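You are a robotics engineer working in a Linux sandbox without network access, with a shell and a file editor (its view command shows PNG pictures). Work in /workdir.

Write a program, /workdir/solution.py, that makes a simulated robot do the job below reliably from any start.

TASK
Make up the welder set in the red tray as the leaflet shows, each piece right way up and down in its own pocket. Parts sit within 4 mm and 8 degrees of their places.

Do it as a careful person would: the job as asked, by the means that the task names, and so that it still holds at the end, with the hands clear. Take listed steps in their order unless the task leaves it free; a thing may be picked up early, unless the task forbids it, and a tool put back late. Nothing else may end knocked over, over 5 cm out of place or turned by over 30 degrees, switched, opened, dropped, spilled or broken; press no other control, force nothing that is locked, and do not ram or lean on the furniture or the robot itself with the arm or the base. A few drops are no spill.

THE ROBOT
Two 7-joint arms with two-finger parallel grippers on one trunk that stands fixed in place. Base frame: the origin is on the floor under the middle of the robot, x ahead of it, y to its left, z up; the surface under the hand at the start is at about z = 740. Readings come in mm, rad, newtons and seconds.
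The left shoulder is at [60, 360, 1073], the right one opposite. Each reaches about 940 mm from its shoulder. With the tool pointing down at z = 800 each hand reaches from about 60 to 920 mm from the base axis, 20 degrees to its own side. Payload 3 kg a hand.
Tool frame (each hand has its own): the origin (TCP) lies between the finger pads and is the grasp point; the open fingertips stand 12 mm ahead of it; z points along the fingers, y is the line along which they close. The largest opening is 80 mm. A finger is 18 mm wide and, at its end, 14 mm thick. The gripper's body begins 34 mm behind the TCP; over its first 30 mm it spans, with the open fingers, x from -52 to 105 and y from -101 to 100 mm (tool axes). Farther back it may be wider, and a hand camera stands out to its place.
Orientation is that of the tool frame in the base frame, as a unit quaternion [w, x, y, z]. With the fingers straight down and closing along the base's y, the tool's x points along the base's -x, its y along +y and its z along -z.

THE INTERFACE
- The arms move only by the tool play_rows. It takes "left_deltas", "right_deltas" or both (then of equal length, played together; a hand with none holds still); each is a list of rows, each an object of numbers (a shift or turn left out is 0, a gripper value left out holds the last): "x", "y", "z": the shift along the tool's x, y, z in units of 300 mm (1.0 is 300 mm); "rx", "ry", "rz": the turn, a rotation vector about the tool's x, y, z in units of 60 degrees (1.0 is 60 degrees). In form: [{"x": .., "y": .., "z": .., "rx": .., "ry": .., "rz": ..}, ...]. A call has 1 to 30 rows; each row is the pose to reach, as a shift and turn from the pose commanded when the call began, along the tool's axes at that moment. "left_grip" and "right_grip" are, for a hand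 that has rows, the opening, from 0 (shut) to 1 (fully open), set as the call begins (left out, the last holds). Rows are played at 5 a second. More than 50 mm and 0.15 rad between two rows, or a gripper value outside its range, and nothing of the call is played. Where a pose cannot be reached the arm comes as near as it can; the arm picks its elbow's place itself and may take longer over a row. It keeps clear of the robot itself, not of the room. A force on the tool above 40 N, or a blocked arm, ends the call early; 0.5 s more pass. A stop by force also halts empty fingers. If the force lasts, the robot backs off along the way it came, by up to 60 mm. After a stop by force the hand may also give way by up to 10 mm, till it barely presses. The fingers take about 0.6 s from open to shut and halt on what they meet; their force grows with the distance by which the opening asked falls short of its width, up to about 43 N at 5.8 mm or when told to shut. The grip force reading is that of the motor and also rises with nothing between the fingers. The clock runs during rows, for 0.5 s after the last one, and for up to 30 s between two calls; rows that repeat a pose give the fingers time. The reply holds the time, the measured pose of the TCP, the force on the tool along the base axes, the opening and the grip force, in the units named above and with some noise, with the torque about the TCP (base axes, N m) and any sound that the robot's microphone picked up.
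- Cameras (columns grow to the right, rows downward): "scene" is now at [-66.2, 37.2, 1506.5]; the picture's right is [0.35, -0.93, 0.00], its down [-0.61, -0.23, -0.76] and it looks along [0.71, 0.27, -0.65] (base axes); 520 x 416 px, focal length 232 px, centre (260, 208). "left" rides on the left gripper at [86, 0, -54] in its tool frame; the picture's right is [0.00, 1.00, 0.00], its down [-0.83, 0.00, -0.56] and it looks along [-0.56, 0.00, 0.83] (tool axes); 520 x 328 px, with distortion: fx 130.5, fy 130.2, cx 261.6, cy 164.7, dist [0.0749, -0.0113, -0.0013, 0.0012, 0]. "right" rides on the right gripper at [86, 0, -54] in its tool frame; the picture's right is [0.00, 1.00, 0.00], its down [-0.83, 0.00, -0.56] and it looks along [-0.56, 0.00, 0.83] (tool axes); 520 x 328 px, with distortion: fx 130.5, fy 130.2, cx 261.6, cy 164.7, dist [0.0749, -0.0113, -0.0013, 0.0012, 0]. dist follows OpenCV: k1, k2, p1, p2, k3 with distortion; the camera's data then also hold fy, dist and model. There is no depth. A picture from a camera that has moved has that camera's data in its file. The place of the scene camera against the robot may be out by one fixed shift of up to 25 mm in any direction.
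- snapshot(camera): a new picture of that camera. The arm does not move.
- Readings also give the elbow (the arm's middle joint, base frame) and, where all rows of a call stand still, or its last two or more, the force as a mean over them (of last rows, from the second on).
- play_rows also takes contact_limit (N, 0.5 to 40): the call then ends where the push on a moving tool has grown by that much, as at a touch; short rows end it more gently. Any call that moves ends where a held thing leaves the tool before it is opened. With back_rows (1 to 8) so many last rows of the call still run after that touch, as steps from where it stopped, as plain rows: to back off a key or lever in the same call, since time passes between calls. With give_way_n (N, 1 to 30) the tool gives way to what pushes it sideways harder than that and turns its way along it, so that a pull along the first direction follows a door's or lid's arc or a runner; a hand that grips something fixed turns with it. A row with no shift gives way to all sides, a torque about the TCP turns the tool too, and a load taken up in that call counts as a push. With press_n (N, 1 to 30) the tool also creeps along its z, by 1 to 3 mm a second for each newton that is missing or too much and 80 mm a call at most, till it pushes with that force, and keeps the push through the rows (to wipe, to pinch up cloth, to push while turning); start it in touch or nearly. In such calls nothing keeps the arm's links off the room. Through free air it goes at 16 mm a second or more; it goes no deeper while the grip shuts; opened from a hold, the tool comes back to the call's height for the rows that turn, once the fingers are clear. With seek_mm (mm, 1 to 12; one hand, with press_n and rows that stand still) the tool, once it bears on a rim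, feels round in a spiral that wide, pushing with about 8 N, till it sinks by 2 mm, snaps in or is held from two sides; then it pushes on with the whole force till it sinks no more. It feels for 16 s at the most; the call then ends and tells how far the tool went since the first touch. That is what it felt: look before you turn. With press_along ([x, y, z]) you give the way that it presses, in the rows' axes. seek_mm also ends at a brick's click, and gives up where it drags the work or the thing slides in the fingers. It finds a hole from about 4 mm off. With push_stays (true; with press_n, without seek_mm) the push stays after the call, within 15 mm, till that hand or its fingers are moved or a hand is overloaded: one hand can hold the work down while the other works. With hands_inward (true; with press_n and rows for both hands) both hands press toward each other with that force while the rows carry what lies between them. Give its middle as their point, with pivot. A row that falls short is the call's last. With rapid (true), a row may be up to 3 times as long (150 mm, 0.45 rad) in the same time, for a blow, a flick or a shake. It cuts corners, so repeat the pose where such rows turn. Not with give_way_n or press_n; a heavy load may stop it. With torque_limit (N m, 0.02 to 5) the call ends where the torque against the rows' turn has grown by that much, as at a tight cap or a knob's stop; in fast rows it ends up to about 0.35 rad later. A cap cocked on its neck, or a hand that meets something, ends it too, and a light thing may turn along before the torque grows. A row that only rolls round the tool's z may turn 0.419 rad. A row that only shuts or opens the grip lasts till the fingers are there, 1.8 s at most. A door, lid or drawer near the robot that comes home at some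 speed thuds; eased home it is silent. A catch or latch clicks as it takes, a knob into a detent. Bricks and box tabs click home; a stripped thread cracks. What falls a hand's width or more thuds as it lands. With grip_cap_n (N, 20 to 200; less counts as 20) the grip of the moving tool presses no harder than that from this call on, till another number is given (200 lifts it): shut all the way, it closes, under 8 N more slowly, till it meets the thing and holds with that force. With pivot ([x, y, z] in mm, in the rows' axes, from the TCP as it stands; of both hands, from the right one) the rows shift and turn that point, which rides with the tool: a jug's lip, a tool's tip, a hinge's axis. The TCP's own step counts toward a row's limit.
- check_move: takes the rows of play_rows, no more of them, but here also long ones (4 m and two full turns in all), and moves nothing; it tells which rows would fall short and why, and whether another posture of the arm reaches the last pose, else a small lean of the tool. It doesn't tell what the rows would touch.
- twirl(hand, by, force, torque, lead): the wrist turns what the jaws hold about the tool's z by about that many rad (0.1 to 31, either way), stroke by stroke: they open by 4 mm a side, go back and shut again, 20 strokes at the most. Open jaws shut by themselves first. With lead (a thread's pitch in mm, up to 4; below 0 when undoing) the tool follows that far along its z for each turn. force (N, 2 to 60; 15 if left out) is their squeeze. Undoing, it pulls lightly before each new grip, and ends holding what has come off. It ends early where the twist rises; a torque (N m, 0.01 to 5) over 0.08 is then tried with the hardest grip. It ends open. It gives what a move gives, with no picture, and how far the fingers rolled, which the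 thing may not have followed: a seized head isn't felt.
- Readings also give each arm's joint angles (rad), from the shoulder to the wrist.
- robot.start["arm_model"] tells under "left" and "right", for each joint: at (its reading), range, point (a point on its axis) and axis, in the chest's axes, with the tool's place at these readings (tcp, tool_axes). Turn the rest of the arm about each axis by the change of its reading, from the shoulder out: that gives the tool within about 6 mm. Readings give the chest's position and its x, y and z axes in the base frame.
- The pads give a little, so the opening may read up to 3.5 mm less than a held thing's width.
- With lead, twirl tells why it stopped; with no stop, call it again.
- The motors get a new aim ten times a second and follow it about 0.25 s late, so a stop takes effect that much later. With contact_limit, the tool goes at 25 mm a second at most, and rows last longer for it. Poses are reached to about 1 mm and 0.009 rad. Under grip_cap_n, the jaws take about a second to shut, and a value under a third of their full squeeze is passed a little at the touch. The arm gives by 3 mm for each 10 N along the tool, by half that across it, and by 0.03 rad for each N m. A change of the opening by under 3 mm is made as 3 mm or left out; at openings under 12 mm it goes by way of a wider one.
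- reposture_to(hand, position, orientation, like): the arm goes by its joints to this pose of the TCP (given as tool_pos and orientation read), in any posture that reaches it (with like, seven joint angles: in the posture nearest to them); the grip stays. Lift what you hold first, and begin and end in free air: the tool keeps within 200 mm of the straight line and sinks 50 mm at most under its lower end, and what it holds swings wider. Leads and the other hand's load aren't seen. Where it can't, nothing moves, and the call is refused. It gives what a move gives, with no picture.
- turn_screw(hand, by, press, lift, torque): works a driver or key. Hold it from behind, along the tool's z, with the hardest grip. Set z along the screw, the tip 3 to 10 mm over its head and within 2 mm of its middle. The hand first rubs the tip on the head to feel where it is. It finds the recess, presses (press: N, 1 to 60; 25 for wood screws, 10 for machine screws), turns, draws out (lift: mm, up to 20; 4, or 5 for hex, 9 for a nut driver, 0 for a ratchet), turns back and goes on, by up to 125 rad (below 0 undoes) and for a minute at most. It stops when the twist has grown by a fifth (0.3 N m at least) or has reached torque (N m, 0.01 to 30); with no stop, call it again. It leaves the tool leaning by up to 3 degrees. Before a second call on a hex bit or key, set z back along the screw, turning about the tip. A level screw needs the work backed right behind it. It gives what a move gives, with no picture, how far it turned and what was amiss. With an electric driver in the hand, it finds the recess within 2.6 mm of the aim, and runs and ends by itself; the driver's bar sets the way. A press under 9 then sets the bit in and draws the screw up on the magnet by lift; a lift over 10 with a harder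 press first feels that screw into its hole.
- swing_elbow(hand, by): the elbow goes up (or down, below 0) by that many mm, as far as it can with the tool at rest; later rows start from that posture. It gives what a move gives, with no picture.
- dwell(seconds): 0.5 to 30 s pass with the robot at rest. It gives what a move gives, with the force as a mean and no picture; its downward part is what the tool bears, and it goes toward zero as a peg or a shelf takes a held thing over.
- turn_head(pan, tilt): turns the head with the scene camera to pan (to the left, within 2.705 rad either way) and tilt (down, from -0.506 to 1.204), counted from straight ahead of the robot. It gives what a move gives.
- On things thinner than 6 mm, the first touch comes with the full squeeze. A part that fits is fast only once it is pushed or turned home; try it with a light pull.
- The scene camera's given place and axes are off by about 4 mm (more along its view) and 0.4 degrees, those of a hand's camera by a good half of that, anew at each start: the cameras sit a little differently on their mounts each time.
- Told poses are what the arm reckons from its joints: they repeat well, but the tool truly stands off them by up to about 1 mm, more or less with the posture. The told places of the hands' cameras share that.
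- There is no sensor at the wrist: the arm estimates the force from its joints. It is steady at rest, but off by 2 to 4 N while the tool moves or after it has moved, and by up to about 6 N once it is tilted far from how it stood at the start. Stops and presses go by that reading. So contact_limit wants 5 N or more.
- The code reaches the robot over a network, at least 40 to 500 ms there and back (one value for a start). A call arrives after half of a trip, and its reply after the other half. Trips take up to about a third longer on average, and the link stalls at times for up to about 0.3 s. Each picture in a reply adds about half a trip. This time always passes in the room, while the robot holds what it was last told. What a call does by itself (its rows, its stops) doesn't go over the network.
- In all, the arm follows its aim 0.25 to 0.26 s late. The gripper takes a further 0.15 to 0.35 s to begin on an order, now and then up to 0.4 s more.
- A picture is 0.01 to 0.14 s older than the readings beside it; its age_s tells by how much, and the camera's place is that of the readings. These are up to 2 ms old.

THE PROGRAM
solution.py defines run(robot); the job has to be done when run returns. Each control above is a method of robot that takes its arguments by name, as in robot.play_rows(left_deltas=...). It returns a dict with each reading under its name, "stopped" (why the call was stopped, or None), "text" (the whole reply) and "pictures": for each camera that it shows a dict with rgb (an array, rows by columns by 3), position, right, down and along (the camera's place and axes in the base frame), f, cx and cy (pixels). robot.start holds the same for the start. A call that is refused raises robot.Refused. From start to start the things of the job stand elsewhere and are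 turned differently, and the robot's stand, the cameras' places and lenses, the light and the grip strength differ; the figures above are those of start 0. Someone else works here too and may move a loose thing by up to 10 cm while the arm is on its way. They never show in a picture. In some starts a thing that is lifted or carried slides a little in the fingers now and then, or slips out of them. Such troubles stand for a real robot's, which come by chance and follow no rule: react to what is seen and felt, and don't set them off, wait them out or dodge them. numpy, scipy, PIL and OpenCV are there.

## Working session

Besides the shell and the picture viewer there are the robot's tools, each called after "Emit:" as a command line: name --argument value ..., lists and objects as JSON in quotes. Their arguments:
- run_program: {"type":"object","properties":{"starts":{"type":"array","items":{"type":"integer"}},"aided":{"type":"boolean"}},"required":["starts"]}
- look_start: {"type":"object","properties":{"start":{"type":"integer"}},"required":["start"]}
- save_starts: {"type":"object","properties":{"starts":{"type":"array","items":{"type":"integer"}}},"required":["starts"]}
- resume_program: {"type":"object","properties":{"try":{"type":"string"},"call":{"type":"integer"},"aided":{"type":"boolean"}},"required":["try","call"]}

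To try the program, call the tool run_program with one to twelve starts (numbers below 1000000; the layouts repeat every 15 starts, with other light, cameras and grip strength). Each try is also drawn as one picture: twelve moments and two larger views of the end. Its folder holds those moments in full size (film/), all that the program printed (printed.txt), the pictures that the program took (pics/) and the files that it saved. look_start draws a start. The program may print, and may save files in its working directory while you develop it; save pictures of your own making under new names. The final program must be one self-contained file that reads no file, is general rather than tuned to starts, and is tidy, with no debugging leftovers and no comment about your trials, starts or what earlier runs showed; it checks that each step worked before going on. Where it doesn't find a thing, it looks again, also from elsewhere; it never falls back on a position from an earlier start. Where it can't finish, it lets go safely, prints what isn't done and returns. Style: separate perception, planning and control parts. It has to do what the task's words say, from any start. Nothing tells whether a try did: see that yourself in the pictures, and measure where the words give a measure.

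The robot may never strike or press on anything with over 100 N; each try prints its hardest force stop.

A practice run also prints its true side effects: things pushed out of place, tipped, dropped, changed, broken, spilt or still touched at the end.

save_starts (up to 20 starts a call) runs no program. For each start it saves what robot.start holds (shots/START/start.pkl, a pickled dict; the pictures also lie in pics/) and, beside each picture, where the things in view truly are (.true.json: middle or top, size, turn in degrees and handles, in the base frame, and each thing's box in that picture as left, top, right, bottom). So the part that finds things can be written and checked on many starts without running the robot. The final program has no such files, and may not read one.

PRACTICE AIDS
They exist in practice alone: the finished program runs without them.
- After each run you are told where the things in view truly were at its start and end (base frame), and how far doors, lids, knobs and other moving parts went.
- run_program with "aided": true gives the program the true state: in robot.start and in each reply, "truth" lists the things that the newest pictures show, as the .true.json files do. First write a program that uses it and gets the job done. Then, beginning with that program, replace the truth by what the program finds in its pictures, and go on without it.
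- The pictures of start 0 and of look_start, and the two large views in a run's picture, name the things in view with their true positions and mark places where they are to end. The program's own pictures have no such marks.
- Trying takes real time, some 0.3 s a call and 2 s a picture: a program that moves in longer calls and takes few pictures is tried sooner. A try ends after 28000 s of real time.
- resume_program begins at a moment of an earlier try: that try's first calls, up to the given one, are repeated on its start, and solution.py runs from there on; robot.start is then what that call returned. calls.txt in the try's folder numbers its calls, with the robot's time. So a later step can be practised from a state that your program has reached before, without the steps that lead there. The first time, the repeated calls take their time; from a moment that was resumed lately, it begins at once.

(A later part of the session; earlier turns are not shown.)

```bash
cd /workdir; cat src/30_plan.py
```

```text
# ======================================================================================
# Planning, 1: what the arm reaches and what the hand clears
# ======================================================================================

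SHOULDER = np.array([60.0, 360.0, 1073.0])
HUB = np.array([500.0, 360.0])          # the middle of easy reach
FINGERS_DOWN = np.diag([-1.0, 1.0, -1.0])
EASY_HEADING = -50 * DEG                # middle of the wrist's range, from straight outward
FULL_OPENING = 80.0
FINGERTIP = 12.0
RELEASE_GAP = 4.5


def easy_heading(positions):
    outward = positions[..., :2] - SHOULDER[:2]
    return np.arctan2(outward[..., 1], outward[..., 0]) + EASY_HEADING


def stances_of(poses):
    """Tool poses as x, y, z, heading, roll and lean; a lean above 0 raises the camera."""
    turns = Rotation.from_matrix(poses[..., :3, :3] @ FINGERS_DOWN)
    quaternions = turns.as_quat()
    easy = easy_heading(poses[..., :3, 3])
    headings = easy + wrap(2 * np.arctan2(quaternions[..., 2], quaternions[..., 3]) - easy)
    tilts = (Rotation.from_rotvec(-headings[..., None] * UP) * turns).as_rotvec()
    return np.concatenate([poses[..., :3, 3], headings[..., None], tilts[..., :2]], axis=-1)


def poses_of(stances):
    stances = np.asarray(stances, float)
    tilts = Rotation.from_rotvec(stances[..., [4, 5, 5]] * (1, 1, 0))
    turns = Rotation.from_rotvec(stances[..., 3:4] * UP) * tilts
    return posed(turns.as_matrix() @ FINGERS_DOWN, stances[..., :3])


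OUT_OF_BOUNDS = 1000.0


def ramp(values, easy, limit):
    """A cost that rises from 0 to 4 between two values, and is out of bounds beyond."""
    share = (values - easy) / (limit - easy)
    return np.where(share > 1, OUT_OF_BOUNDS * share, 4 * np.maximum(share, 0) ** 2)


def strain(poses):
    """The cost of tool poses to the arm: its stretch, its fold and the twist of its wrist."""
    stances, axes = stances_of(poses), poses[:, :3, 2]
    flange = poses[:, :3, 3] - 207 * axes - SHOULDER
    outward = flange - axes * np.sum(flange * axes, axis=1, keepdims=True)
    wrist = flange - 88 * outward / np.linalg.norm(outward, axis=1, keepdims=True)
    span = np.linalg.norm(wrist, axis=1)
    return (ramp(span, 680, 712) + ramp(span, 270, 228)
            + ramp(abs(stances[:, 3] - easy_heading(stances)), 100 * DEG, 146 * DEG)
            + ramp(wrist[:, 2] + SHOULDER[2] - TABLE_Z, 130, 85))


def awkwardness(poses):
    """The cost of holding the hand at a slant, more so with the camera underneath."""
    rolls, leans = stances_of(poses)[:, 4:].T
    return np.hypot(rolls, leans) / (7 * DEG) + np.maximum(-leans, 0) / (12 * DEG)


def shell(xs, ys, zs, spacing):
    """Points on the faces of a box."""
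    axes = [np.linspace(*ends, int(np.ceil(abs(ends[1] - ends[0]) / spacing)) + 1)
            for ends in (xs, ys, zs)]
    points = box(*axes)
    return points[np.any((points == points.min(axis=0)) | (points == points.max(axis=0)), axis=1)]


@lru_cache(maxsize=64)
def hand_points(opening):
    """Points all over the fingers, and a little outside the rest of the hand."""
    finger = np.vstack([shell((-9.5, 9.5), (0, thickness), (z, z), 9.6) for z, thickness in
                        ((FINGERTIP, 14), (4, 14), (-4, 14), (-12, 20), (-21, 26))])
    finger += (0, opening / 2, 0)
    wrist = [circle(54, z, corners=18) for z in (-130, -165, -200, -235)]
    return np.vstack([finger, finger * (1, -1, 1), *wrist,
                      shell((-25, 25), (-105, 105), (-31, -31), 13),
                      shell((-36, 36), (-112, 106), (-70, -112), 21),
                      shell((-57, -30), (-21, 21), (-40, -85), 16),
                      shell((40, 112), (-17, 17), (-45, -90), 18),
                      shell((-76, -40), (40, 76), (-110, -170), 20)]).astype(np.float32)


@lru_cache(maxsize=None)
def load_points(piece):
    """Points of a piece that may touch something when it is carried or set down."""
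    half = int(piece.radius / CELL) + 2
    cells = np.argwhere(footprint(piece.shape.bodies, -half * CELL, (2 * half + 1,) * 2))
    sole = (cells[np.all(cells % 3 == 0, axis=1)] - half) * CELL
    return np.vstack([np.pad(sole, ((0, 0), (0, 1))), piece.corners[::3] if len(piece.corners) > 90
                      else piece.corners])


class Obstacles:
    """The heights that the hand has to stay above, with a narrow, a fair and a wide berth."""

    PITCH = CELL / 2
    BERTHS = (2.5, 5.5, 9.5)
    COSTS = np.array([6.0, 2.0, 0.0])[:, None]
    HEADROOM = 2.5

    def __init__(self, world, but=None):
        heights = np.float32(np.kron(world.clutter, np.ones((2, 2))) + world.table)
        self.origin = GRID_ORIGIN - self.PITCH / 2
        self.last = np.array(heights.shape) - 1
        for body in world.bodies(but) + TRAY.bodies_at(world.tray):
            (i, j), (k, m) = self.cells(body).min(axis=0), self.cells(body).max(axis=0) + 1
            spots = self.origin + self.PITCH * np.mgrid[i:k, j:m].reshape(2, -1).T
            drops = pierce(body, np.c_[spots, np.full(len(spots), 2000.0)], -np.array([UP]))
            heights[i:k, j:m] = np.maximum(heights[i:k, j:m], 2000 - drops.reshape(k - i, m - j))
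        self.fields = np.array([cv2.dilate(heights, self.disc(berth)) for berth in self.BERTHS])

    def disc(self, radius):
        half = int(radius / self.PITCH)
        return np.uint8(np.hypot(*np.mgrid[-half:half + 1, -half:half + 1]) * self.PITCH <= radius)

    def cells(self, points):
        return np.clip((points[..., :2] - self.origin) / self.PITCH + 0.5, 0, self.last).astype(int)

    def lifts(self, poses, points):
        """For each berth, how far each pose has to rise for the points that ride on it to clear."""
        placed = np.float32(points) @ np.float32(poses[:, :3, :3]).transpose(0, 2, 1)
        placed += np.float32(poses[:, None, :3, 3])
        i, j = np.moveaxis(self.cells(placed), -1, 0)
        return np.max(self.fields[:, i, j] - placed[..., 2], axis=-1) + self.HEADROOM


DETOURS = [np.r_[x, y, 0, 0, 0, 0] for x, y in
           ((0, 0), (-60, 0), (-130, 0), (-220, 0), (-50, 50), (-50, -50), (-110, 110), (-110, -110))]


def plan_route(obstacles, start, goal, points, clearance, least):
    """Stances from one tool pose to another: straight up, across, and straight down.

    The points that ride on the tool cross at the height `least` or above.
    """
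    first, last = stances_of(np.array([start, goal]))
    least -= min((points @ pose[2, :3]).min() for pose in (start, goal))
    routes = []
    for out, back in product(DETOURS, repeat=2):
        corners = np.array([first, first + out, last + back, last])
        path = np.vstack([np.linspace(a, b, int(max(abs(b - a) / (9, 9, 40, 0.06, 0.06, 0.06))) + 2)
                          for a, b in zip(corners, corners[1:])])
        levels = np.max(path[:, 2] + obstacles.lifts(poses_of(path), points), axis=1) + clearance
        detour = np.linalg.norm(out) + np.linalg.norm(back)
        for level, berth_cost in zip(levels.clip(least), obstacles.COSTS[:, 0]):
            floor = np.r_[-np.inf, -np.inf, level, -np.inf, -np.inf, -np.inf]
            effort = strain(poses_of(np.maximum(path[::3], floor))).max()
            cost = 2 * berth_cost + level / 10 + detour / 50 + effort / 20
            routes.append((cost, [*np.maximum(corners, floor), last]))
    return min(routes, key=lambda route: route[0])[1]


def plan_outlook(obstacles, spot, twist, height, points):
    """A tool pose for a picture of a spot, with the wrist turned so far from its middle."""
    spots = np.linspace(spot[:2], HUB, 20)
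    poses = poses_of([(*place, TABLE_Z + height, easy_heading(place) + twist, 0, 0)
                      for place in spots])
    blocked = obstacles.lifts(poses, points)[-1] > -20
    offsets = np.linalg.norm(spots - spot[:2], axis=1)
    return poses[np.argmin(blocked * OUT_OF_BOUNDS + strain(poses) + offsets / 15)]


# ======================================================================================
# Planning, 2: how to take a piece, and how to put it down
# ======================================================================================

@dataclass
class Grasp:
    tool: np.ndarray
    opening: float
    held: np.ndarray        # the piece's pose in the tool's frame once the fingers have shut
    cost: float


@dataclass
class Placing:
    goal: np.ndarray        # the piece's pose once it is down
    drop: float             # how far above that the fingers have to stop
    cost: float


def grasp_choices(piece, rough):
    """Rows of swerve, spin, pitch, roll and offset.

    A rough grasp is not square to the piece: it gains reach, but only serves to move it.
    """
    is_round = not piece.shape.period
    swerves = (0, 15, -15, 30, -30, 45, -45) if rough and not is_round else (0,)
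    spins = range(0, 360, 15) if is_round else (90, 270)
    rolls = (0, 8, -8, 16, -16, 23, -23) if rough else (0,)
    offsets = np.unique(piece.leeway * np.linspace(-1, 1, 5))
    choices = product(swerves, spins, range(-180, 180, 5), rolls, offsets)
    return np.array(list(choices)) * (DEG, DEG, DEG, DEG, 1)


def plan_grasps(world, piece, obstacles, others, rough):
    """All ways to take a piece, cheapest first; `others` are the obstacles without it."""
    pose, choices = world.loose[piece], grasp_choices(piece, rough)
    swerves = Rotation.from_rotvec(choices[:, :1] * UP).as_matrix()
    axes = swerves @ pose[:3, :3] @ Rotation.from_euler("ZYX", choices[:, 1:4]).as_matrix()
    axes = axes @ FINGERS_DOWN
    grip = piece.grip if pose[2, 2] > -0.5 else piece.middle
    pivots = apply(pose, grip + choices[:, 4:] * (0, 1, 0))
    tools = posed(axes, pivots + (piece.bite - FINGERTIP) * axes[:, :, 2])
    turned = posed(swerves, pivots - np.einsum("nij,nj->ni", swerves, pivots)) @ pose
    if not piece.shape.period:
        turned = turned @ posed(Rotation.from_rotvec(choices[:, 1:2] * UP).as_matrix(), 0 * pivots)
    costs = (strain(tools) + awkwardness(tools)
             + abs(choices) @ (1 / (8 * DEG), 0, 0, 1 / (3 * DEG), 1 / 10))
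    costs[axes[:, 2, 2] > -np.cos(56 * DEG)] = OUT_OF_BOUNDS
    for failed in world.failed_grasps:
        costs += 4 * ((np.linalg.norm(tools[:, :3, 3] - failed[:3, 3], axis=1) < 15)
                      & (np.einsum("nij,ij->n", axes, failed[:3, :3]) > 2.8))
    upright = pose[2, 2] > 0.9
    spare = piece.top - piece.grip[2] if upright else 0
    bites = spare - piece.bite * axes[:, 2, 2] + abs(axes[:, 2, :2]) @ (5.5, -piece.width / 2)
    good_bite = min(spare + piece.bite, 14)
    corners = piece.grip[2] + piece.bite * axes[:, 2, 2] - 9.5 * abs(axes[:, 2, 0])
    least_lifts = np.maximum(piece.ledge * upright - corners, -6 if rough else 0)
    grasps = []
    for swerve, (gap, gap_cost) in product(np.unique(choices[:, 0]), ((11, 0), (6.5, 1))):
        opening = round(piece.width / np.cos(swerve) + 19 * np.tan(abs(swerve)) + 2 * gap)
        chosen = np.flatnonzero((choices[:, 0] == swerve) & (costs < OUT_OF_BOUNDS))
        if opening > FULL_OPENING + 1 or not len(chosen):
            continue
        opening = min(opening, FULL_OPENING)
        lifts = obstacles.lifts(tools[chosen], hand_points(opening)).clip(least_lifts[chosen])
        totals = (costs[chosen] + gap_cost + obstacles.COSTS + lifts.clip(0) / 4
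                  + ramp(bites[chosen] - lifts, good_bite, 3))
        if swerve:
            totals += OUT_OF_BOUNDS * (others.lifts(turned[chosen], load_points(piece)) > 4)
        for column, (index, berth) in enumerate(zip(chosen, totals.argmin(axis=0))):
            if totals[berth, column] < OUT_OF_BOUNDS:
                tool = shift(z=lifts[berth, column]) @ tools[index]
                grasps.append(Grasp(tool, opening, inverse(tool) @ turned[index],
                                    totals[berth, column]))
    return sorted(grasps, key=lambda grasp: grasp.cost)


@dataclass
class Goals:
    """Poses in which a piece may be put down, and what each costs."""
    poses: np.ndarray
    costs: np.ndarray
    most_drop: float


def pocket_goals(world, piece):
    yaws = np.arange(0, 2 * np.pi - 1e-6, piece.shape.period or 15 * DEG)
    poses = np.array([seat(piece, world.tray) @ turn(z=yaw) for yaw in yaws])
    return Goals(poses, np.zeros(len(poses)), piece.depth - 2.5)


def table_goals(world, piece, others, pose):
    """Sets of free places on the table near a pose: upright ones first, then other ways up.

    A piece that is let go at a small tilt rights itself.
    """
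    room = CELL * cv2.distanceTransform(np.uint8(others.fields[0, ::2, ::2] < world.table + 2),
                                        cv2.DIST_L2, 5)
    spots = GRID[::10, ::10].reshape(-1, 2)
    reach = np.linalg.norm(spots - SHOULDER[:2], axis=1)
    spots = spots[(abs(reach - 540) < 160) & (spots[:, 0] > world.front_edge + 80 + piece.radius)]
    costs = (np.linalg.norm(spots - pose[:2, 3], axis=1) / 80
             + np.maximum(min(piece.radius, 60) + 55 - room[cells_of(spots)], 0) / 8)
    yaws = np.array([turn(z=yaw) for yaw in np.arange(0, 360, 15) * DEG])
    places = posed(np.eye(3), np.c_[spots, np.full(len(spots), world.table)])[:, None] @ yaws
    places, costs = places.reshape(-1, 4, 4), np.repeat(costs, len(yaws))
    order = np.argsort(costs, kind="stable")[:2400]
    tilts = np.array([0, 12, -12, 24, -24] if pose[2, 2] < 0.7 else [0]) * DEG
    for rest in rests(piece, pose[2, 2] < 0.7):
        free = order[others.lifts(places[order] @ rest, load_points(piece))[-1] < 4][:96]
        tipped = [turn(y=tilt) @ rest for tilt in tilts]
        tipped = [shift(z=-apply(way, piece.corners)[:, 2].min()) @ way for way in tipped]
        yield Goals(np.concatenate([places[free] @ way for way in tipped]),
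                    np.concatenate([costs[free] + abs(tilt) / (5 * DEG) for tilt in tilts]), 5.0)


def plan_placing(piece, held, goals, others, heading):
    """The cheapest way to put a held piece down at one of the goals, or None."""
    tools = goals.poses @ inverse(held)
    possible = np.flatnonzero(tools[:, 2, 2] < -np.cos(62 * DEG))
    if not len(possible):
        return None
    tools = tools[possible]
    drops = others.lifts(tools, hand_points(round(piece.width + 2 * RELEASE_GAP)))
    costs = (goals.costs[possible] + strain(tools) + awkwardness(tools) / 2 + others.COSTS
             + abs(stances_of(tools)[:, 3] - heading) / (150 * DEG)
             + ramp(drops, -1, goals.most_drop))
    berth, index = np.unravel_index(costs.argmin(), costs.shape)
    if costs[berth, index] >= OUT_OF_BOUNDS:
        return None
    return Placing(goals.poses[possible[index]], drops[berth, index], costs[berth, index])


def cheapest_grasp(piece, grasps, goals, others):
    """The best grasp from which one of the goals can be reached, with the cost of both."""
    best = (np.inf, None)
    for grasp in grasps[:600]:
        if grasp.cost >= best[0]:
            break
        placing = plan_placing(piece, grasp.held, goals, others, stances_of(grasp.tool)[3])
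        if placing and grasp.cost + placing.cost < best[0]:
            best = (grasp.cost + placing.cost, grasp)
    return best


def plan_taking(world, piece, obstacles):
    """A grasp, and whether it is for the pocket; if not, it brings the piece to a handier place."""
    pose, others = world.loose[piece], Obstacles(world, piece)
    cost, direct = np.inf, None
    if stands_flat(pose):
        grasps = plan_grasps(world, piece, obstacles, others, rough=False)
        cost, direct = cheapest_grasp(piece, grasps, pocket_goals(world, piece), others)
    if cost > 13:
        grasps = plan_grasps(world, piece, obstacles, others, rough=True)
        for goals in table_goals(world, piece, others, pose):
            detour, grasp = cheapest_grasp(piece, grasps, goals, others)
            if detour + 5 < cost:
                return grasp, False
    return direct, True
```

```bash
cd /workdir; cat src/40_control.py src/50_job.py
```

```text
# ======================================================================================
# Control: moving the arm and the gripper
# ======================================================================================

class Setback(Exception):
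    """A step did not work, but may when it is tried afresh."""


def measured_pose(reply, hand):
    w, x, y, z = reply[f"{hand}_orientation"]
    return posed(Rotation.from_quat([x, y, z, w]).as_matrix(), np.array(reply[f"{hand}_tool_pos"]))


def rows_between(start, poses):
    units = np.array([300, 300, 300, 60 * DEG, 60 * DEG, 60 * DEG])
    return [dict(zip(("x", "y", "z", "rx", "ry", "rz"),
                     (twist_of(inverse(start) @ pose) / units).tolist())) for pose in poses]


class Arm:
    """The left arm, with its gripper and camera."""

    READING_NOISE = np.diag([0.4, 0.4, 0.4, 0.005, 0.005, 0.005]) ** 2
    ROW_STEP = np.array([44.0, 0.13])       # mm and rad between rows at full pace

    def __init__(self, robot):
        self.robot, self.reply = robot, robot.start
        self.camera = Camera(inverse(self.pose) @ told_pose(robot.start["pictures"]["left"]))
        self.aim, self.doubt = self.pose, self.READING_NOISE
        self.hold = None                    # the opening at which the fingers hold something

    @property
    def pose(self):
        return measured_pose(self.reply, "left")

    @property
    def opening(self):
        return self.reply["left_opening"]

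    def call(self, control, **arguments):
        try:
            return getattr(self.robot, control)(**arguments)
        except self.robot.Refused as refusal:
            raise Setback(f"a call was refused ({refusal})") from refusal

    def look(self):
        picture = self.call("snapshot", camera="left")["pictures"]["left"]
        return View(picture, self.camera, self.opening)

    def play(self, poses, opening=None, **options):
        """Plays a row for each pose; tells why the call was stopped, if it was."""
        if opening is not None:
            options["left_grip"] = min(opening / FULL_OPENING, 1.0)
        self.reply = self.call("play_rows", left_deltas=rows_between(self.aim, poses), **options)
        self.track(poses[-1])
        stopped = self.reply["stopped"]
        if self.hold is not None:
            if stopped:
                self.reply = self.call("dwell", seconds=0.5)
            if self.opening < 0.6 * self.hold:
                self.grip(self.hold + 2 * RELEASE_GAP)
                raise Setback("it slipped out of the fingers")
        return stopped

    def track(self, target):
        """Filters the readings into the commanded pose, from which the next rows count."""
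        carry = np.eye(6)
        carry[:3, 3:] = np.cross(target[:3, 3] - self.aim[:3, 3], np.eye(3))
        doubt = carry @ self.doubt @ carry.T + self.READING_NOISE / 100
        frame = shift(*target[:3, 3])
        miss = twist_of(inverse(frame) @ self.pose @ inverse(target) @ frame)
        if miss @ np.linalg.solve(doubt + self.READING_NOISE, miss) > 30:
            doubt = doubt + 10 * np.outer(miss, miss)
        gain = doubt @ np.linalg.inv(doubt + self.READING_NOISE)
        self.aim = frame @ step(gain @ miss) @ inverse(frame) @ target
        self.doubt = doubt - gain @ doubt

    def glide(self, stance, opening=None):
        """Moves smoothly through free air to a stance."""
        start = stances_of(self.aim)
        change = stance - start
        lengths = np.array([np.linalg.norm(change[:3]), abs(change[3]) + np.hypot(*change[4:])])
        rows = 1.5 * max(lengths / self.ROW_STEP) * (1 if self.hold is None else 1.3)
        calls = int(rows / 28) + 1
        shares = np.linspace(0, 1, int(rows / calls) + 3)[1:, None]
        for call in range(calls):
            poses = poses_of(start + change * (call + shares ** 2 * (3 - 2 * shares)) / calls)
            if stopped := self.play(poses, opening):
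                raise Setback(f"the arm was {stopped}")
            if distance(self.pose, poses[-1]) > 6 or angle_between(self.pose, poses[-1]) > 0.08:
                raise Setback("the arm fell short")

    def move(self, pose, opening=None):
        self.glide(stances_of(pose), opening)

    def rise(self, by):
        self.move(shift(z=by) @ self.aim)

    def travel(self, route, opening=None):
        """Follows a route; the fingers move only once the hand is up at its first stance."""
        for index, stance in enumerate(route):
            change = stance - stances_of(self.aim)
            if np.linalg.norm(change[:3]) > 1 or np.linalg.norm(change[3:]) > 0.01:
                self.glide(stance, opening if index else None)
                self.raise_elbow()
        if opening is not None and abs(self.opening - opening) > 2:
            self.grip(opening)

    def raise_elbow(self):
        """The elbow wanders sideways as the wrist turns, which costs reach and room."""
        outward = (self.aim[:3, 3] - 207 * self.aim[:3, 2] - SHOULDER) * (1, 1, 0)
        side = np.cross(outward / np.linalg.norm(outward), UP)
        if abs((self.reply["left_elbow"] - SHOULDER) @ side) > 110:
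            self.reply = self.call("swing_elbow", hand="left", by=300)
            self.aim, self.doubt = self.pose, self.READING_NOISE

    def feel(self, pose, limit, row=5.0):
        """Goes slowly to a pose and stops at a touch; tells how far above it the tool is."""
        start, end = stances_of(np.array([self.aim, pose]))
        rows = min(int(distance(self.aim, pose) / row) + 1, 30)
        self.play(poses_of(np.linspace(start, end, rows + 1)[1:]), contact_limit=limit)
        return self.pose[2, 3] - pose[2, 3]

    def seek(self):
        """Feels round for a hole with what the fingers hold, and presses it in."""
        self.play([self.aim] * 3, press_n=10, seek_mm=4, press_along=(-self.aim[2, :3]).tolist())

    def grip(self, opening):
        self.hold = None
        self.play([self.aim], opening)

    def park_right_arm(self):
        start = measured_pose(self.reply, "right")
        goal = posed(FINGERS_DOWN, np.array([350.0, -450.0, 1100.0]))
        twist = twist_of(inverse(start) @ goal)
        poses = [start @ step(twist * share) for share in np.linspace(0, 1, 26)[1:]]
        self.reply = self.call("play_rows", right_deltas=rows_between(start, poses))


# ======================================================================================
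# The job
# ======================================================================================

ROUNDS = 3
ATTEMPTS = 16

# Stances of the tool, high above everything, that show the table from all sides.
SURVEY = np.array([(470, 782, 1030, 40, 0, 18), (515, 380, 1010, 0, 0, 10),
                   (470, 18, 1030, -40, 0, 18), (695, 84, 1070, -200, 0, 15),
                   (645, 400, 1060, -180, 0, 10), (660, 725, 1070, -150, 0, 15),
                   (440, 400, 1010, -170, 0, 0)]) * (1, 1, 1, DEG, DEG, DEG)
SEARCH_SPOTS = np.array(list(product((380, 590, 780), (0, 220, 440, 660, 860))))
NUDGES = ((0, 0), (0, 0), (1.3, 0), (-1.3, 0))


@dataclass
class Load:
    piece: Piece
    held: np.ndarray        # its pose in the tool's frame
    view: View              # shows it held like that
    for_pocket: bool        # if not, it is to be stood on the table and taken afresh

    def bodies_at(self, tool):
        return self.piece.shape.bodies_at(tool @ self.held)


class Job:
    def __init__(self, robot):
        self.arm, self.world, self.load = Arm(robot), World(), None

    # ---- getting about

    def riders(self, opening=FULL_OPENING):
        """Points all over the hand and what it holds."""
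        if self.load:
            load = apply(self.load.held, load_points(self.load.piece))
            return np.vstack([hand_points(round(self.arm.opening)), load])
        return np.vstack([hand_points(round(self.arm.opening)), hand_points(opening)])

    def route_to(self, pose, obstacles, opening=FULL_OPENING):
        """A load is carried low, and the empty hand goes above anything that may be moved."""
        clearance, least = (13, 44) if self.load else (20, 72)
        return plan_route(obstacles, self.arm.aim, pose, self.riders(opening), clearance,
                          self.world.table + least)

    def go(self, pose, obstacles, opening=FULL_OPENING):
        self.arm.travel(self.route_to(pose, obstacles, opening), None if self.load else opening)

    def carry(self, pose):
        """Carries the load to above a pose of the tool."""
        self.arm.travel(self.route_to(pose, Obstacles(self.world))[:-1])

    # ---- looking

    def look_around(self, spot, height=130):
        """Three pictures of a spot from different sides."""
        arm, obstacles = self.arm, Obstacles(self.world)
        twists = np.array([-115, 0, 115]) * DEG
        views = []
        for twist in twists[::-1] if stances_of(arm.aim)[3] > easy_heading(arm.aim[:3, 3]) else twists:
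            self.go(plan_outlook(obstacles, spot, twist, height, self.riders()), obstacles)
            views.append(arm.look())
        return views

    def survey(self):
        """Finds the tray, the leaflet and the pieces, and learns how the camera sits."""
        arm, world = self.arm, self.world
        arm.park_right_arm()
        arm.rise(max(1040 - arm.aim[2, 3], 0))
        views = []
        for nearer in (0, 35):
            for stance in SURVEY:
                arm.travel([stance - (nearer, 0, nearer / 2, 0, 0, 0)], FULL_OPENING)
                views.append(arm.look())
            arm.camera.table_colour = table_colour(views)
            tray = find_tray(views, TABLE_Z, 0.2)
            if tray is not None:
                break
        else:
            raise Setback("the tray is nowhere to be seen")
        world.tray = calibrate(arm.camera, views, tray)
        world.leaflet = find_leaflet(views, world.tray)
        map_clutter(world, views)
        views += self.look_around(world.tray[:3, 3], 110)
        world.tray = calibrate(arm.camera, views, world.tray)
        find_pieces(world, views, PIECES)
        map_clutter(world, views)

    def search(self, piece):
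        """Looks for a lost piece where it was last, then ever further from there."""
        world = self.world
        last = world.lost[piece]
        for spot in [last] + sorted(SEARCH_SPOTS, key=lambda spot: np.linalg.norm(spot - last[:2])):
            views = self.look_around(spot)
            if follow_tray(world, views):
                for found in [lost for lost in world.lost if is_seated(world, views, lost)]:
                    world.tick_off(found)
            notice_changes(world, views)
            find_pieces(world, views, list(world.lost), tumbled=True)
            if piece not in world.lost:
                return
        del world.lost[piece]
        print(f"The {piece.name} is nowhere to be seen.")

    def check_piece(self, piece):
        """Takes a close look at a piece from above; tells how it has moved."""
        world, view = self.world, self.arm.look()
        pose = world.loose[piece]
        best, fit = identify(world, view, piece)
        if fit.score < (0.4 if stands_flat(pose) else 0.25):
            world.lose(piece, pose[:3, 3])
        elif best is not piece:
            world.loose[piece], world.loose[best] = world.loose[best], fit.pose
            raise Setback(f"the {best.name} was mistaken for it")
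        else:
            world.loose[piece] = fit.pose
        notice_changes(world, [view])
        if world.lost:
            raise Setback("something has been moved")
        return fit.pose @ inverse(pose)

    def check_load(self):
        """Takes a look at the load and the tray; tells whether the tray was to be seen."""
        load, view = self.load, self.arm.look()
        slide = slide_between(load.view, view, load.piece, load.held)
        if slide is not None:
            load.held, load.view = slide @ load.held, view
            raise Setback("it has slid in the fingers")
        notice_changes(self.world, [view])
        return follow_tray(self.world, [view], load.bodies_at(view.tool))

    # ---- taking

    def take(self, piece):
        arm, world = self.arm, self.world
        obstacles = Obstacles(world)
        grasp, for_pocket = plan_taking(world, piece, obstacles)
        if grasp is None:
            world.lose(piece, world.loose[piece][:3, 3])
            raise Setback("there is no way to take it")
        top = apply(world.loose[piece], piece.corners)[:, 2].max()
        above = shift(z=top + 20 + FINGERTIP - grasp.tool[2, 3])
        world.failed_grasps.append(grasp.tool)
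        self.go(above @ grasp.tool, obstacles, grasp.opening)
        tool = self.check_piece(piece) @ grasp.tool
        if distance(tool, grasp.tool) > 5 or angle_between(tool, grasp.tool) > 8 * DEG:
            raise Setback("it is not quite where it was")
        arm.move(above @ tool)
        if arm.feel(tool, 8) > 3:
            world.lose(piece, tool[:3, 3])
            raise Setback("the fingers met something on the way down")
        arm.grip(0)
        view = arm.look()
        fit = refit(view, piece, tool @ grasp.held, world.bodies(piece), 4.0)
        for_pocket &= abs(arm.opening + 1 - piece.width) < 3 and fit.score > 0.25
        if abs(arm.opening - piece.width) > 0.45 * piece.width:
            arm.grip(grasp.opening)
            world.lose(piece, tool[:3, 3])
            raise Setback("the fingers did not shut on it")
        held = inverse(view.tool) @ fit.pose if for_pocket else grasp.held
        arm.hold, self.load = arm.opening, Load(piece, held, view, for_pocket)
        world.failed_grasps.pop()
        del world.loose[piece]

    # ---- putting down

    def put_down(self):
        """Puts the load into its pocket if it is held well for that, else on the table."""
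        world, load = self.world, self.load
        obstacles, heading = Obstacles(world), stances_of(self.arm.aim)[3]
        if load.for_pocket:
            goals = pocket_goals(world, load.piece)
            if placing := plan_placing(load.piece, load.held, goals, obstacles, heading):
                return self.insert(placing)
        for goals in table_goals(world, load.piece, obstacles, self.arm.aim @ load.held):
            if placing := plan_placing(load.piece, load.held, goals, obstacles, heading):
                return self.set_down(placing)
        self.arm.feel(shift(z=world.table - self.arm.aim[2, 3]) @ self.arm.aim, 6)
        self.let_go()

    def let_go(self, square_up=False):
        """Opens and rises; a second pinch squares a piece that may have rolled as it dropped."""
        arm, piece = self.arm, self.load.piece
        pose, wide = arm.pose @ self.load.held, arm.opening + 1 + 2 * RELEASE_GAP
        self.load = None
        self.world.lose(piece, pose[:3, 3])
        for opening in (wide, piece.width - 2, wide) if square_up else (wide,):
            arm.grip(opening)
        arm.rise(apply(pose, piece.corners)[:, 2].max() + 20 + FINGERTIP - arm.aim[2, 3])

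    def set_down(self, placing):
        """Stands the load on the table."""
        arm, world, piece = self.arm, self.world, self.load.piece
        tool = placing.goal @ inverse(self.load.held)
        self.carry(tool)
        self.check_load()
        if arm.feel(shift(z=-8) @ tool, 7, 4.0) > 8 + 13:
            world.block(self.load.bodies_at(tool), 45)
            raise Setback("something is in the way on the table")
        self.let_go()
        pose = levelled(piece, placing.goal, world.table)
        fit = refit(arm.look(), piece, pose, world.bodies())
        if stands_flat(pose) and fit.score > 0.6:
            world.enter(piece, fit.pose)

    def push_in(self, seated, drop):
        """Lowers the load toward the tool's pose for its seat; tells whether it got in."""
        arm, release = self.arm, max(drop, -1.0)
        deep_enough = seated[2, 3] + max(drop, 0) + 2.5
        arm.feel(shift(z=release) @ seated, 6, 2.5)
        if arm.pose[2, 3] > deep_enough and not self.load.piece.leeway:
            self.check_load()
            arm.seek()
        return arm.pose[2, 3] < deep_enough

    def insert(self, placing):
        """Puts the load into its pocket."""
        arm, world, load, piece = self.arm, self.world, self.load, self.load.piece
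        in_tray = inverse(world.tray) @ placing.goal @ inverse(load.held)

        def tool(height):
            return shift(z=height) @ world.tray @ in_tray

        aimed = tool(piece.depth)
        self.carry(aimed)
        if not (seen := self.check_load()):
            follow_tray(world, self.look_around(world.tray[:3, 3]))
        if distance(tool(piece.depth), aimed) > 8 or angle_between(tool(0), aimed) > 3 * DEG:
            raise Setback("the tray has been moved")
        if not seen:
            self.carry(aimed)
        for nudge in NUDGES if arm.feel(tool(piece.depth + 6), 8) < 3 else ():
            self.check_load()
            arm.move(tool(piece.depth + 3) @ shift(*nudge))
            if self.push_in(tool(0) @ shift(*nudge), placing.drop):
                break
            arm.rise(tool(piece.depth + 6)[2, 3] - arm.aim[2, 3])
        else:
            load.for_pocket = False
            raise Setback("it does not go into its pocket")
        self.let_go(square_up=piece.kind == "marker")
        views = [arm.look()]
        follow_tray(world, views, piece.shape.bodies_at(seat(piece, world.tray)))
        if not is_seated(world, views, piece):
            raise Setback("it does not seem to be down in its pocket")
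        world.tick_off(piece)

    # ---- the whole

    def advance(self, piece):
        """Finds what is lost, takes the piece unless it is held, and puts it down."""
        world = self.world
        while world.lost and not self.load:
            self.search(piece if piece in world.lost else next(iter(world.lost)))
        if piece in world.loose:
            self.take(piece)
        if self.load:
            self.put_down()

    def put_in(self, piece):
        """Works on a piece till it is seated, or gives up on it with the hand empty."""
        world = self.world
        if piece not in world.loose and piece not in world.lost:
            world.lose(piece, world.tray[:3, 3])
        for attempt in count():
            wanted = piece in world.loose or piece in world.lost
            if not self.load and (attempt >= ATTEMPTS or not wanted):
                return
            if attempt >= 2 * ATTEMPTS:
                raise Setback(f"the {piece.name} cannot be put down")
            if attempt >= ATTEMPTS:
                self.load.for_pocket = False
            try:
                self.advance(piece)
            except Setback as setback:
                print(f"{piece.name}: {setback}.")
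                if self.load and self.arm.hold is None:
                    world.lose(piece, (self.arm.pose @ self.load.held)[:3, 3])
                    self.load = None

    def inspect(self):
        """Looks the tray over, and takes what is not seated off the list of what is done."""
        world = self.world
        views = self.look_around(world.tray[:3, 3])
        follow_tray(world, views)
        for piece in [piece for piece in world.seated if not is_seated(world, views, piece)]:
            world.lose(piece, seat(piece, world.tray)[:3, 3])

    def do(self):
        self.survey()
        for _ in range(ROUNDS):
            for piece in PIECES:
                if piece not in self.world.seated:
                    self.put_in(piece)
            self.inspect()
            if len(self.world.seated) == len(PIECES):
                return

    def withdraw(self):
        """Sets down whatever is still held, and takes the hand up, clear of everything."""
        arm = self.arm
        if self.load:
            arm.feel(shift(z=self.world.table - arm.aim[2, 3]) @ arm.aim, 6)
            self.let_go()
        arm.rise(max(TABLE_Z + 230 - arm.aim[2, 3], 0))


def run(robot):
    job = Job(robot)
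    for stage in (job.do, job.withdraw):
        try:
            stage()
        except Setback as setback:
            print(f"Stopped: {setback}.")
    missing = [piece.name for piece in PIECES if piece not in job.world.seated]
    print(f"Not done: {', '.join(missing)}." if missing else "The welder set is made up.")
```

```bash
cd /workdir; cat dev/hook.py dev/lib.py dev/t_plan.py dev/t_find.py dev/tr.sh dev/ed.py
```

```text
# ---- development logging (not part of the final build)
import pickle, sys, time, traceback
np.set_printoptions(precision=1, suppress=True, linewidth=200)
LOG, TRUTH, LINES = [], {}, []
WORD = {20: 'twenty', 25: 'twenty-five', 32: 'thirty-two', 40: 'forty'}
JOB = []
def truename(p):
    if p.kind == 'die':
        n, _, k, _ = p.name.split(); return f'{WORD[int(n)]} millimetre {k} die'
    return {'tape': 'round tape measure', 'marker': 'wax marker', 'stand': 'welder stand', 'welder': 'tested pipe welder'}[p.kind]
def note(*a):
    t = JOB[0].arm.reply.get('clock', 0) if JOB else 0
    LINES.append(f'{t:7.1f} ' + ' '.join(str(x) for x in a))
_print = print
def print(*a):
    note('PRINT', *a); _print(f'{JOB[0].arm.reply["clock"]:.0f}', *a)
def stack():
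    f = sys._getframe(2); n = []
    while f:
        if 'self' in f.f_locals and isinstance(f.f_locals['self'], Job): n.append(f.f_code.co_name)
        f = f.f_back
    return '/'.join(n[::-1][1:])
class Spy:
    def __init__(s, r): s.r, s.start, s.Refused = r, r.start, r.Refused
    def __getattr__(s, name):
        def call(**k):
            r = getattr(s.r, name)(**k)
            if name == 'snapshot':
                a = JOB[0].arm; ld = JOB[0].load; w = JOB[0].world
                LOG.append(dict(tag=stack(), pic=r['pictures']['left'], tool=a.pose, opening=a.opening, truth=r.get('truth'), clock=a.reply['clock'], piece=CUR[0],
                                held=ld.held if ld else None, tray=w.tray, seated=[PIECES.index(p) for p in w.seated], loose={PIECES.index(p): q for p, q in w.loose.items()}))
                for t in r.get('truth', []): TRUTH[t['name']] = t
                t = CUR[0] is not None and [t for t in r.get('truth', []) if t['name'] == truename(PIECES[CUR[0]])]
                note('  look', len(LOG) - 1, stack(), (t[0]['centre'], t[0]['yaw'], t[0]['tilt'], 'in tool', apply(inverse(a.pose), t[0]['centre'])) if t else '')
            elif 'left_tool_pos' in r:
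                st = stances_of(measured_pose(r, 'left'))
                note('   ', name, len(k.get('left_deltas', [])), {a: b for a, b in k.items() if 'deltas' not in a}, st[:3], st[3:] / DEG, 'F', r['left_contact_force'], 'o', r['left_opening'], 'elb', np.array(r['left_elbow']).round(), r['stopped'] or '')
            return r
        return call
CUR = [None]
def _wrap(name, show):
    f = globals()[name]
    def g(*a, **k):
        r = f(*a, **k); show(r, *a, **k); return r
    globals()[name] = g
def _fit(r, shape, views, pose, *a, **k):
    who = sys._getframe(2).f_code.co_name
    if who == '<listcomp>': who = sys._getframe(3).f_code.co_name
    if who in ('refit', 'refit_tray', 'is_seated'):
        d = twist_of(inverse(shift(*pose[:3, 3])) @ r.pose @ inverse(pose) @ shift(*pose[:3, 3]))
        note('      fit', who, [p.name for p in PIECES if p.shape is shape], f'{r.score:.2f}', r.count, d[:3], d[3:] / DEG)
_wrap('fit_shape', _fit)
_wrap('plan_move', lambda r, w, p, *a: r[0] and note('PLAN', p.name, f'{r[0].cost:.1f}+{r[1].cost:.1f}', r[1].in_pocket, stances_of(r[0].tool) / (1, 1, 1, DEG, DEG, DEG), 'drop', round(float(r[1].drop), 1), 'open', r[0].opening))
_wrap('find_pieces', lambda r, w, v, ps, **k: note('FOUND', {p.name: (w.loose[p][:3, 3], round(tilt_of(w.loose[p]) / DEG)) if p in w.loose else None for p in ps}))
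_put_in, _init, _run = Job.put_in, Job.__init__, run
def put_in(s, piece):
    CUR[0] = PIECES.index(piece); note('=====', piece.name); return _put_in(s, piece)
def init(s, robot): _init(s, robot); JOB[:] = [s]
Job.put_in, Job.__init__ = put_in, init
def run(robot):
    try:
        _run(Spy(robot))
    except Exception:
        _print(traceback.format_exc()[-900:]); note(traceback.format_exc())
    finally:
        c, w = JOB[0].arm.camera, JOB[0].world
        pickle.dump(dict(log=LOG, corr=c.correction, table=c.table_colour, truth=TRUTH, leaflet=w.leaflet, clutter=w.clutter, front=w.front_edge), open('log.pkl', 'wb'))
        open('trace.txt', 'w').write('\n'.join(LINES))
import os,glob,pickle,re,sys,time
exec(''.join(open(f).read() for f in sorted(glob.glob('/workdir/src/*.py'))),globals())
np.set_printoptions(precision=2,suppress=True,linewidth=200)
MOUNT=shift(86.2,0,-54.1); MOUNT[:3,:3]=np.array([[0,1,0],[-.8265,0,-.5629],[-.5629,0,.8265]]).T
def mkview(p,cam,opening=80):
    v=View(p,cam,np.eye(4),opening); v.tool=v.told@inverse(MOUNT); v.raw=p['rgb']; return v
WORD={20:'twenty',25:'twenty-five',32:'thirty-two',40:'forty'}
def truename(p):
    if p.kind=='die':
        n,_,k,_=p.name.split(); return f'{WORD[int(n)]} millimetre {k} die'
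    return {'tape':'round tape measure','marker':'wax marker','stand':'welder stand','welder':'tested pipe welder'}[p.kind]
def truepose(T,name):
    t=[t for t in T if t['name']==name]
    return on_table(*t[0]['centre'][:2],t[0]['yaw']*DEG) if t else None
def draw(v,items,sc=3,covers=(),gamma=1.0,crop=None):
    im=cv2.resize((255*(v.raw[...,::-1]/255.)**gamma).astype(np.uint8),None,fx=sc,fy=sc,interpolation=cv2.INTER_CUBIC)
    for sh,po in items:
        e=measure_edges(v,sh,po,2.0,covers)
        for q,m,f in zip(v.project(e.points),e.misses,e.found):
            cv2.circle(im,tuple(int(round(a*8)) for a in (q+.5)*sc-.5),8,(255,255,0) if f and abs(m)<.7 else (0,255,255) if f else (255,0,255),-1,cv2.LINE_AA,3)
    if crop is not None:
        c=v.project(np.array([crop[0]],float))[0]; im=cv2.getRectSubPix(im,(crop[1]*sc,crop[2]*sc),tuple(map(float,c*sc)))
    return im[::-1,::-1].copy()
def sheet(ims,nc,path='/workdir/v/m1.png'):
    ims=list(ims)
    while len(ims)%nc: ims.append(ims[0]*0)
    cv2.imwrite(path,np.vstack([np.hstack(ims[i:i+nc]) for i in range(0,len(ims),nc)]))
def loadrun(path):
    D=pickle.load(open(f'/workdir/runs/{path}/log.pkl','rb')); cam=Camera(); cam.correction=D['corr']; cam.table_colour=D['table']; cam.slack=1.0
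    V=[]
    for l in D['log']:
        v=View(l['pic'],cam,l['tool'],l['opening']); v.raw=l['pic']['rgb']; v.tag=l['tag']; v.truth=l.get('truth'); V.append(v)
    return V,list(D['truth'].values()),cam
def ortho(v,pose,z,xs,ys,sc=4,mask=True,gamma=.7):
    X,Y=np.meshgrid(np.arange(xs[0],xs[1],1/sc)+.5/sc,np.arange(ys[1],ys[0],-1/sc)-.5/sc)
    P=apply(pose,np.c_[X.ravel(),Y.ravel(),np.full(X.size,z)])
    px=v.project(P).astype(np.float32).reshape(*X.shape,2)
    im=cv2.remap((255*(v.raw[...,::-1]/255.)**gamma).astype(np.uint8),px[...,0],px[...,1],cv2.INTER_CUBIC)
    if mask: im[~v.sees(P).reshape(X.shape)]=0
    return im
def gridon(im,xs,ys,sc,st=10):
    im=im.copy()
    for x in range(int(np.ceil(xs[0]/st))*st,int(xs[1]),st):
        u=int((x-xs[0])*sc); im[:,u]=im[:,u]*.7+60; 
        if x%(2*st)==0: cv2.putText(im,str(x),(u+1,12),0,.4,(0,255,255),1)
    for y in range(int(np.ceil(ys[0]/st))*st+st*(ys[0]%st==0),int(ys[1]),st):
        u=int((ys[1]-y)*sc); im[u]=im[u]*.7+60
        if y%(2*st)==0: cv2.putText(im,str(y),(1,u-1),0,.4,(0,255,255),1)
    return im
SURVEY=None
def loadsurvey(s):
    global SURVEY
    SURVEY=SURVEY or pickle.load(open('/workdir/dev/survey.pkl','rb'))
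    log,T=SURVEY[s]; cam=Camera(); V=[mkview(l[2],cam) for l in log[1:7]]
    cam.table_colour=table_colour(V); return V,T,cam
PAL=np.array([(255,255,255),(110,140,160),(0,0,220),(0,200,0),(255,60,0),(0,230,230),(30,30,30),(120,0,120)],np.uint8)
exec(open('/workdir/dev/lib.py').read())
for s in map(int,sys.argv[1:]):
    V,T,cam=loadsurvey(s); w=World(); w.tray,w.leaflet,w.clutter=pickle.load(open(f'/workdir/dev/world{s}.pkl','rb'))[:3]; w.front_edge=215
    for p in PIECES: w.loose[p]=shift(z=w.table-740)@truepose(T,truename(p))
    print('start',s); t00=time.time()
    for p in PIECES:
        for k in range(3):
            t0=time.time(); ob,ot=Obstacles(w),Obstacles(w,p); g,pl=plan_move(w,p,ob,ot)
            r=np.linalg.norm(w.loose[p][:2,3]-SHOULDER[:2])
            if g is None: print('  NO PLAN',p.name,round(r)); break
            a=stances_of(g.tool); tool=shift(z=pl.drop)@pl.goal@inverse(g.held); b=stances_of(tool)
            pts=np.vstack([hand_points(round(p.width)),apply(g.held,load_points(p))])
            R=plan_route(ot,g.tool,shift(z=p.depth+8)@tool,pts,14)
            det=np.linalg.norm(R[1][:2]-R[0][:2]); sw=wrap(yaw_of(g.tool@g.held)-yaw_of(w.loose[p]))/DEG
            if g.cost+pl.cost>7 or not pl.in_pocket or det>0 or '-v' in os.environ.get('V',''):
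                print(f'  {p.name:17s} r{r:4.0f} {"direct" if pl.in_pocket else "RELOC "} cost {g.cost:4.1f}+{pl.cost:4.1f} h,roll,lean',(a[3:]/DEG).round(),f'sw {sw:.0f} open {g.opening} tip {g.tool[2,3]-12-w.table:.0f} ->',b[:2].round(),(b[3:]/DEG).round(),f'drop {pl.drop:.1f} carry {R[0][2]-g.tool[2,3]:.0f} detour {det:.0f} {time.time()-t0:.1f}s',flush=True)
            if pl.in_pocket: break
            w.loose[p]=pl.goal
        del w.loose[p]; w.seated.append(p)
    print('  time',round(time.time()-t00))
exec(open('/workdir/dev/lib.py').read())
ims=[]; W={}
for s in map(int,sys.argv[1:]):
    V,T,cam=loadsurvey(s); t0=time.time(); w=World()
    w.tray=calibrate(cam,V,find_tray(V,740)); w.leaflet=find_leaflet(V,w.tray); find_pieces(w,V,PIECES); map_clutter(w,V)
    lf=truepose([t for t in T if t['centre'][1]>100],'leaflet')
    print(s,f'{time.time()-t0:.0f}s tray {distance(w.tray,truepose(T,"moulded set tray")):.1f} leaf',w.leaflet is not None and round(distance(w.leaflet,lf),1),[float(round(distance(w.loose[p],truepose(T,truename(p))),1)) if p in w.loose else None for p in PIECES],flush=True)
    H=w.clutter; im=cv2.applyColorMap(np.uint8(np.clip(H*1.6,0,255)),cv2.COLORMAP_JET); im[H==0]=200; im[footprint(w.bodies()+TRAY.bodies_at(w.tray))]=(60,60,60); ims.append(im[::-1,::-1])
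    pickle.dump((w.tray,w.leaflet,w.clutter,w.front_edge),open(f'/workdir/dev/world{s}.pkl','wb'))
sheet(ims,4,f'/workdir/v/f{sys.argv[1]}.png')
#!/bin/bash
# dev/tr.sh RUN FROM TO : condensed trace between two clock times
awk -v a=$2 -v b=$3 '$1+0>=a && $1+0<=b' /workdir/runs/$1/trace.txt | sed -e 's/ elb \[[^]]*\]//' -e 's/play_rows/pr/' -e 's/put_in\///' -e 's/array//g' -e 's/  */ /g' -e "s/'left_grip'/g/" -e "s/'contact_limit'/cl/" -e 's/(left hand): the force on the tool changed by as much as was asked/TOUCH/' | cut -c1-${4:-230}
def sub(f,a,b):
    f='/workdir/'+f; s=open(f).read(); assert s.count(a)==1,(f,s.count(a),a); open(f,'w').write(s.replace(a,b))
def between(f,a,b,new):
    """replace from the start of a up to (not including) b; b=None: to the end"""
    f='/workdir/'+f; s=open(f).read(); assert s.count(a)==1,(f,a); i=s.index(a); j=len(s) if b is None else s.index(b,i+1); open(f,'w').write(s[:i]+new+s[j:])
```

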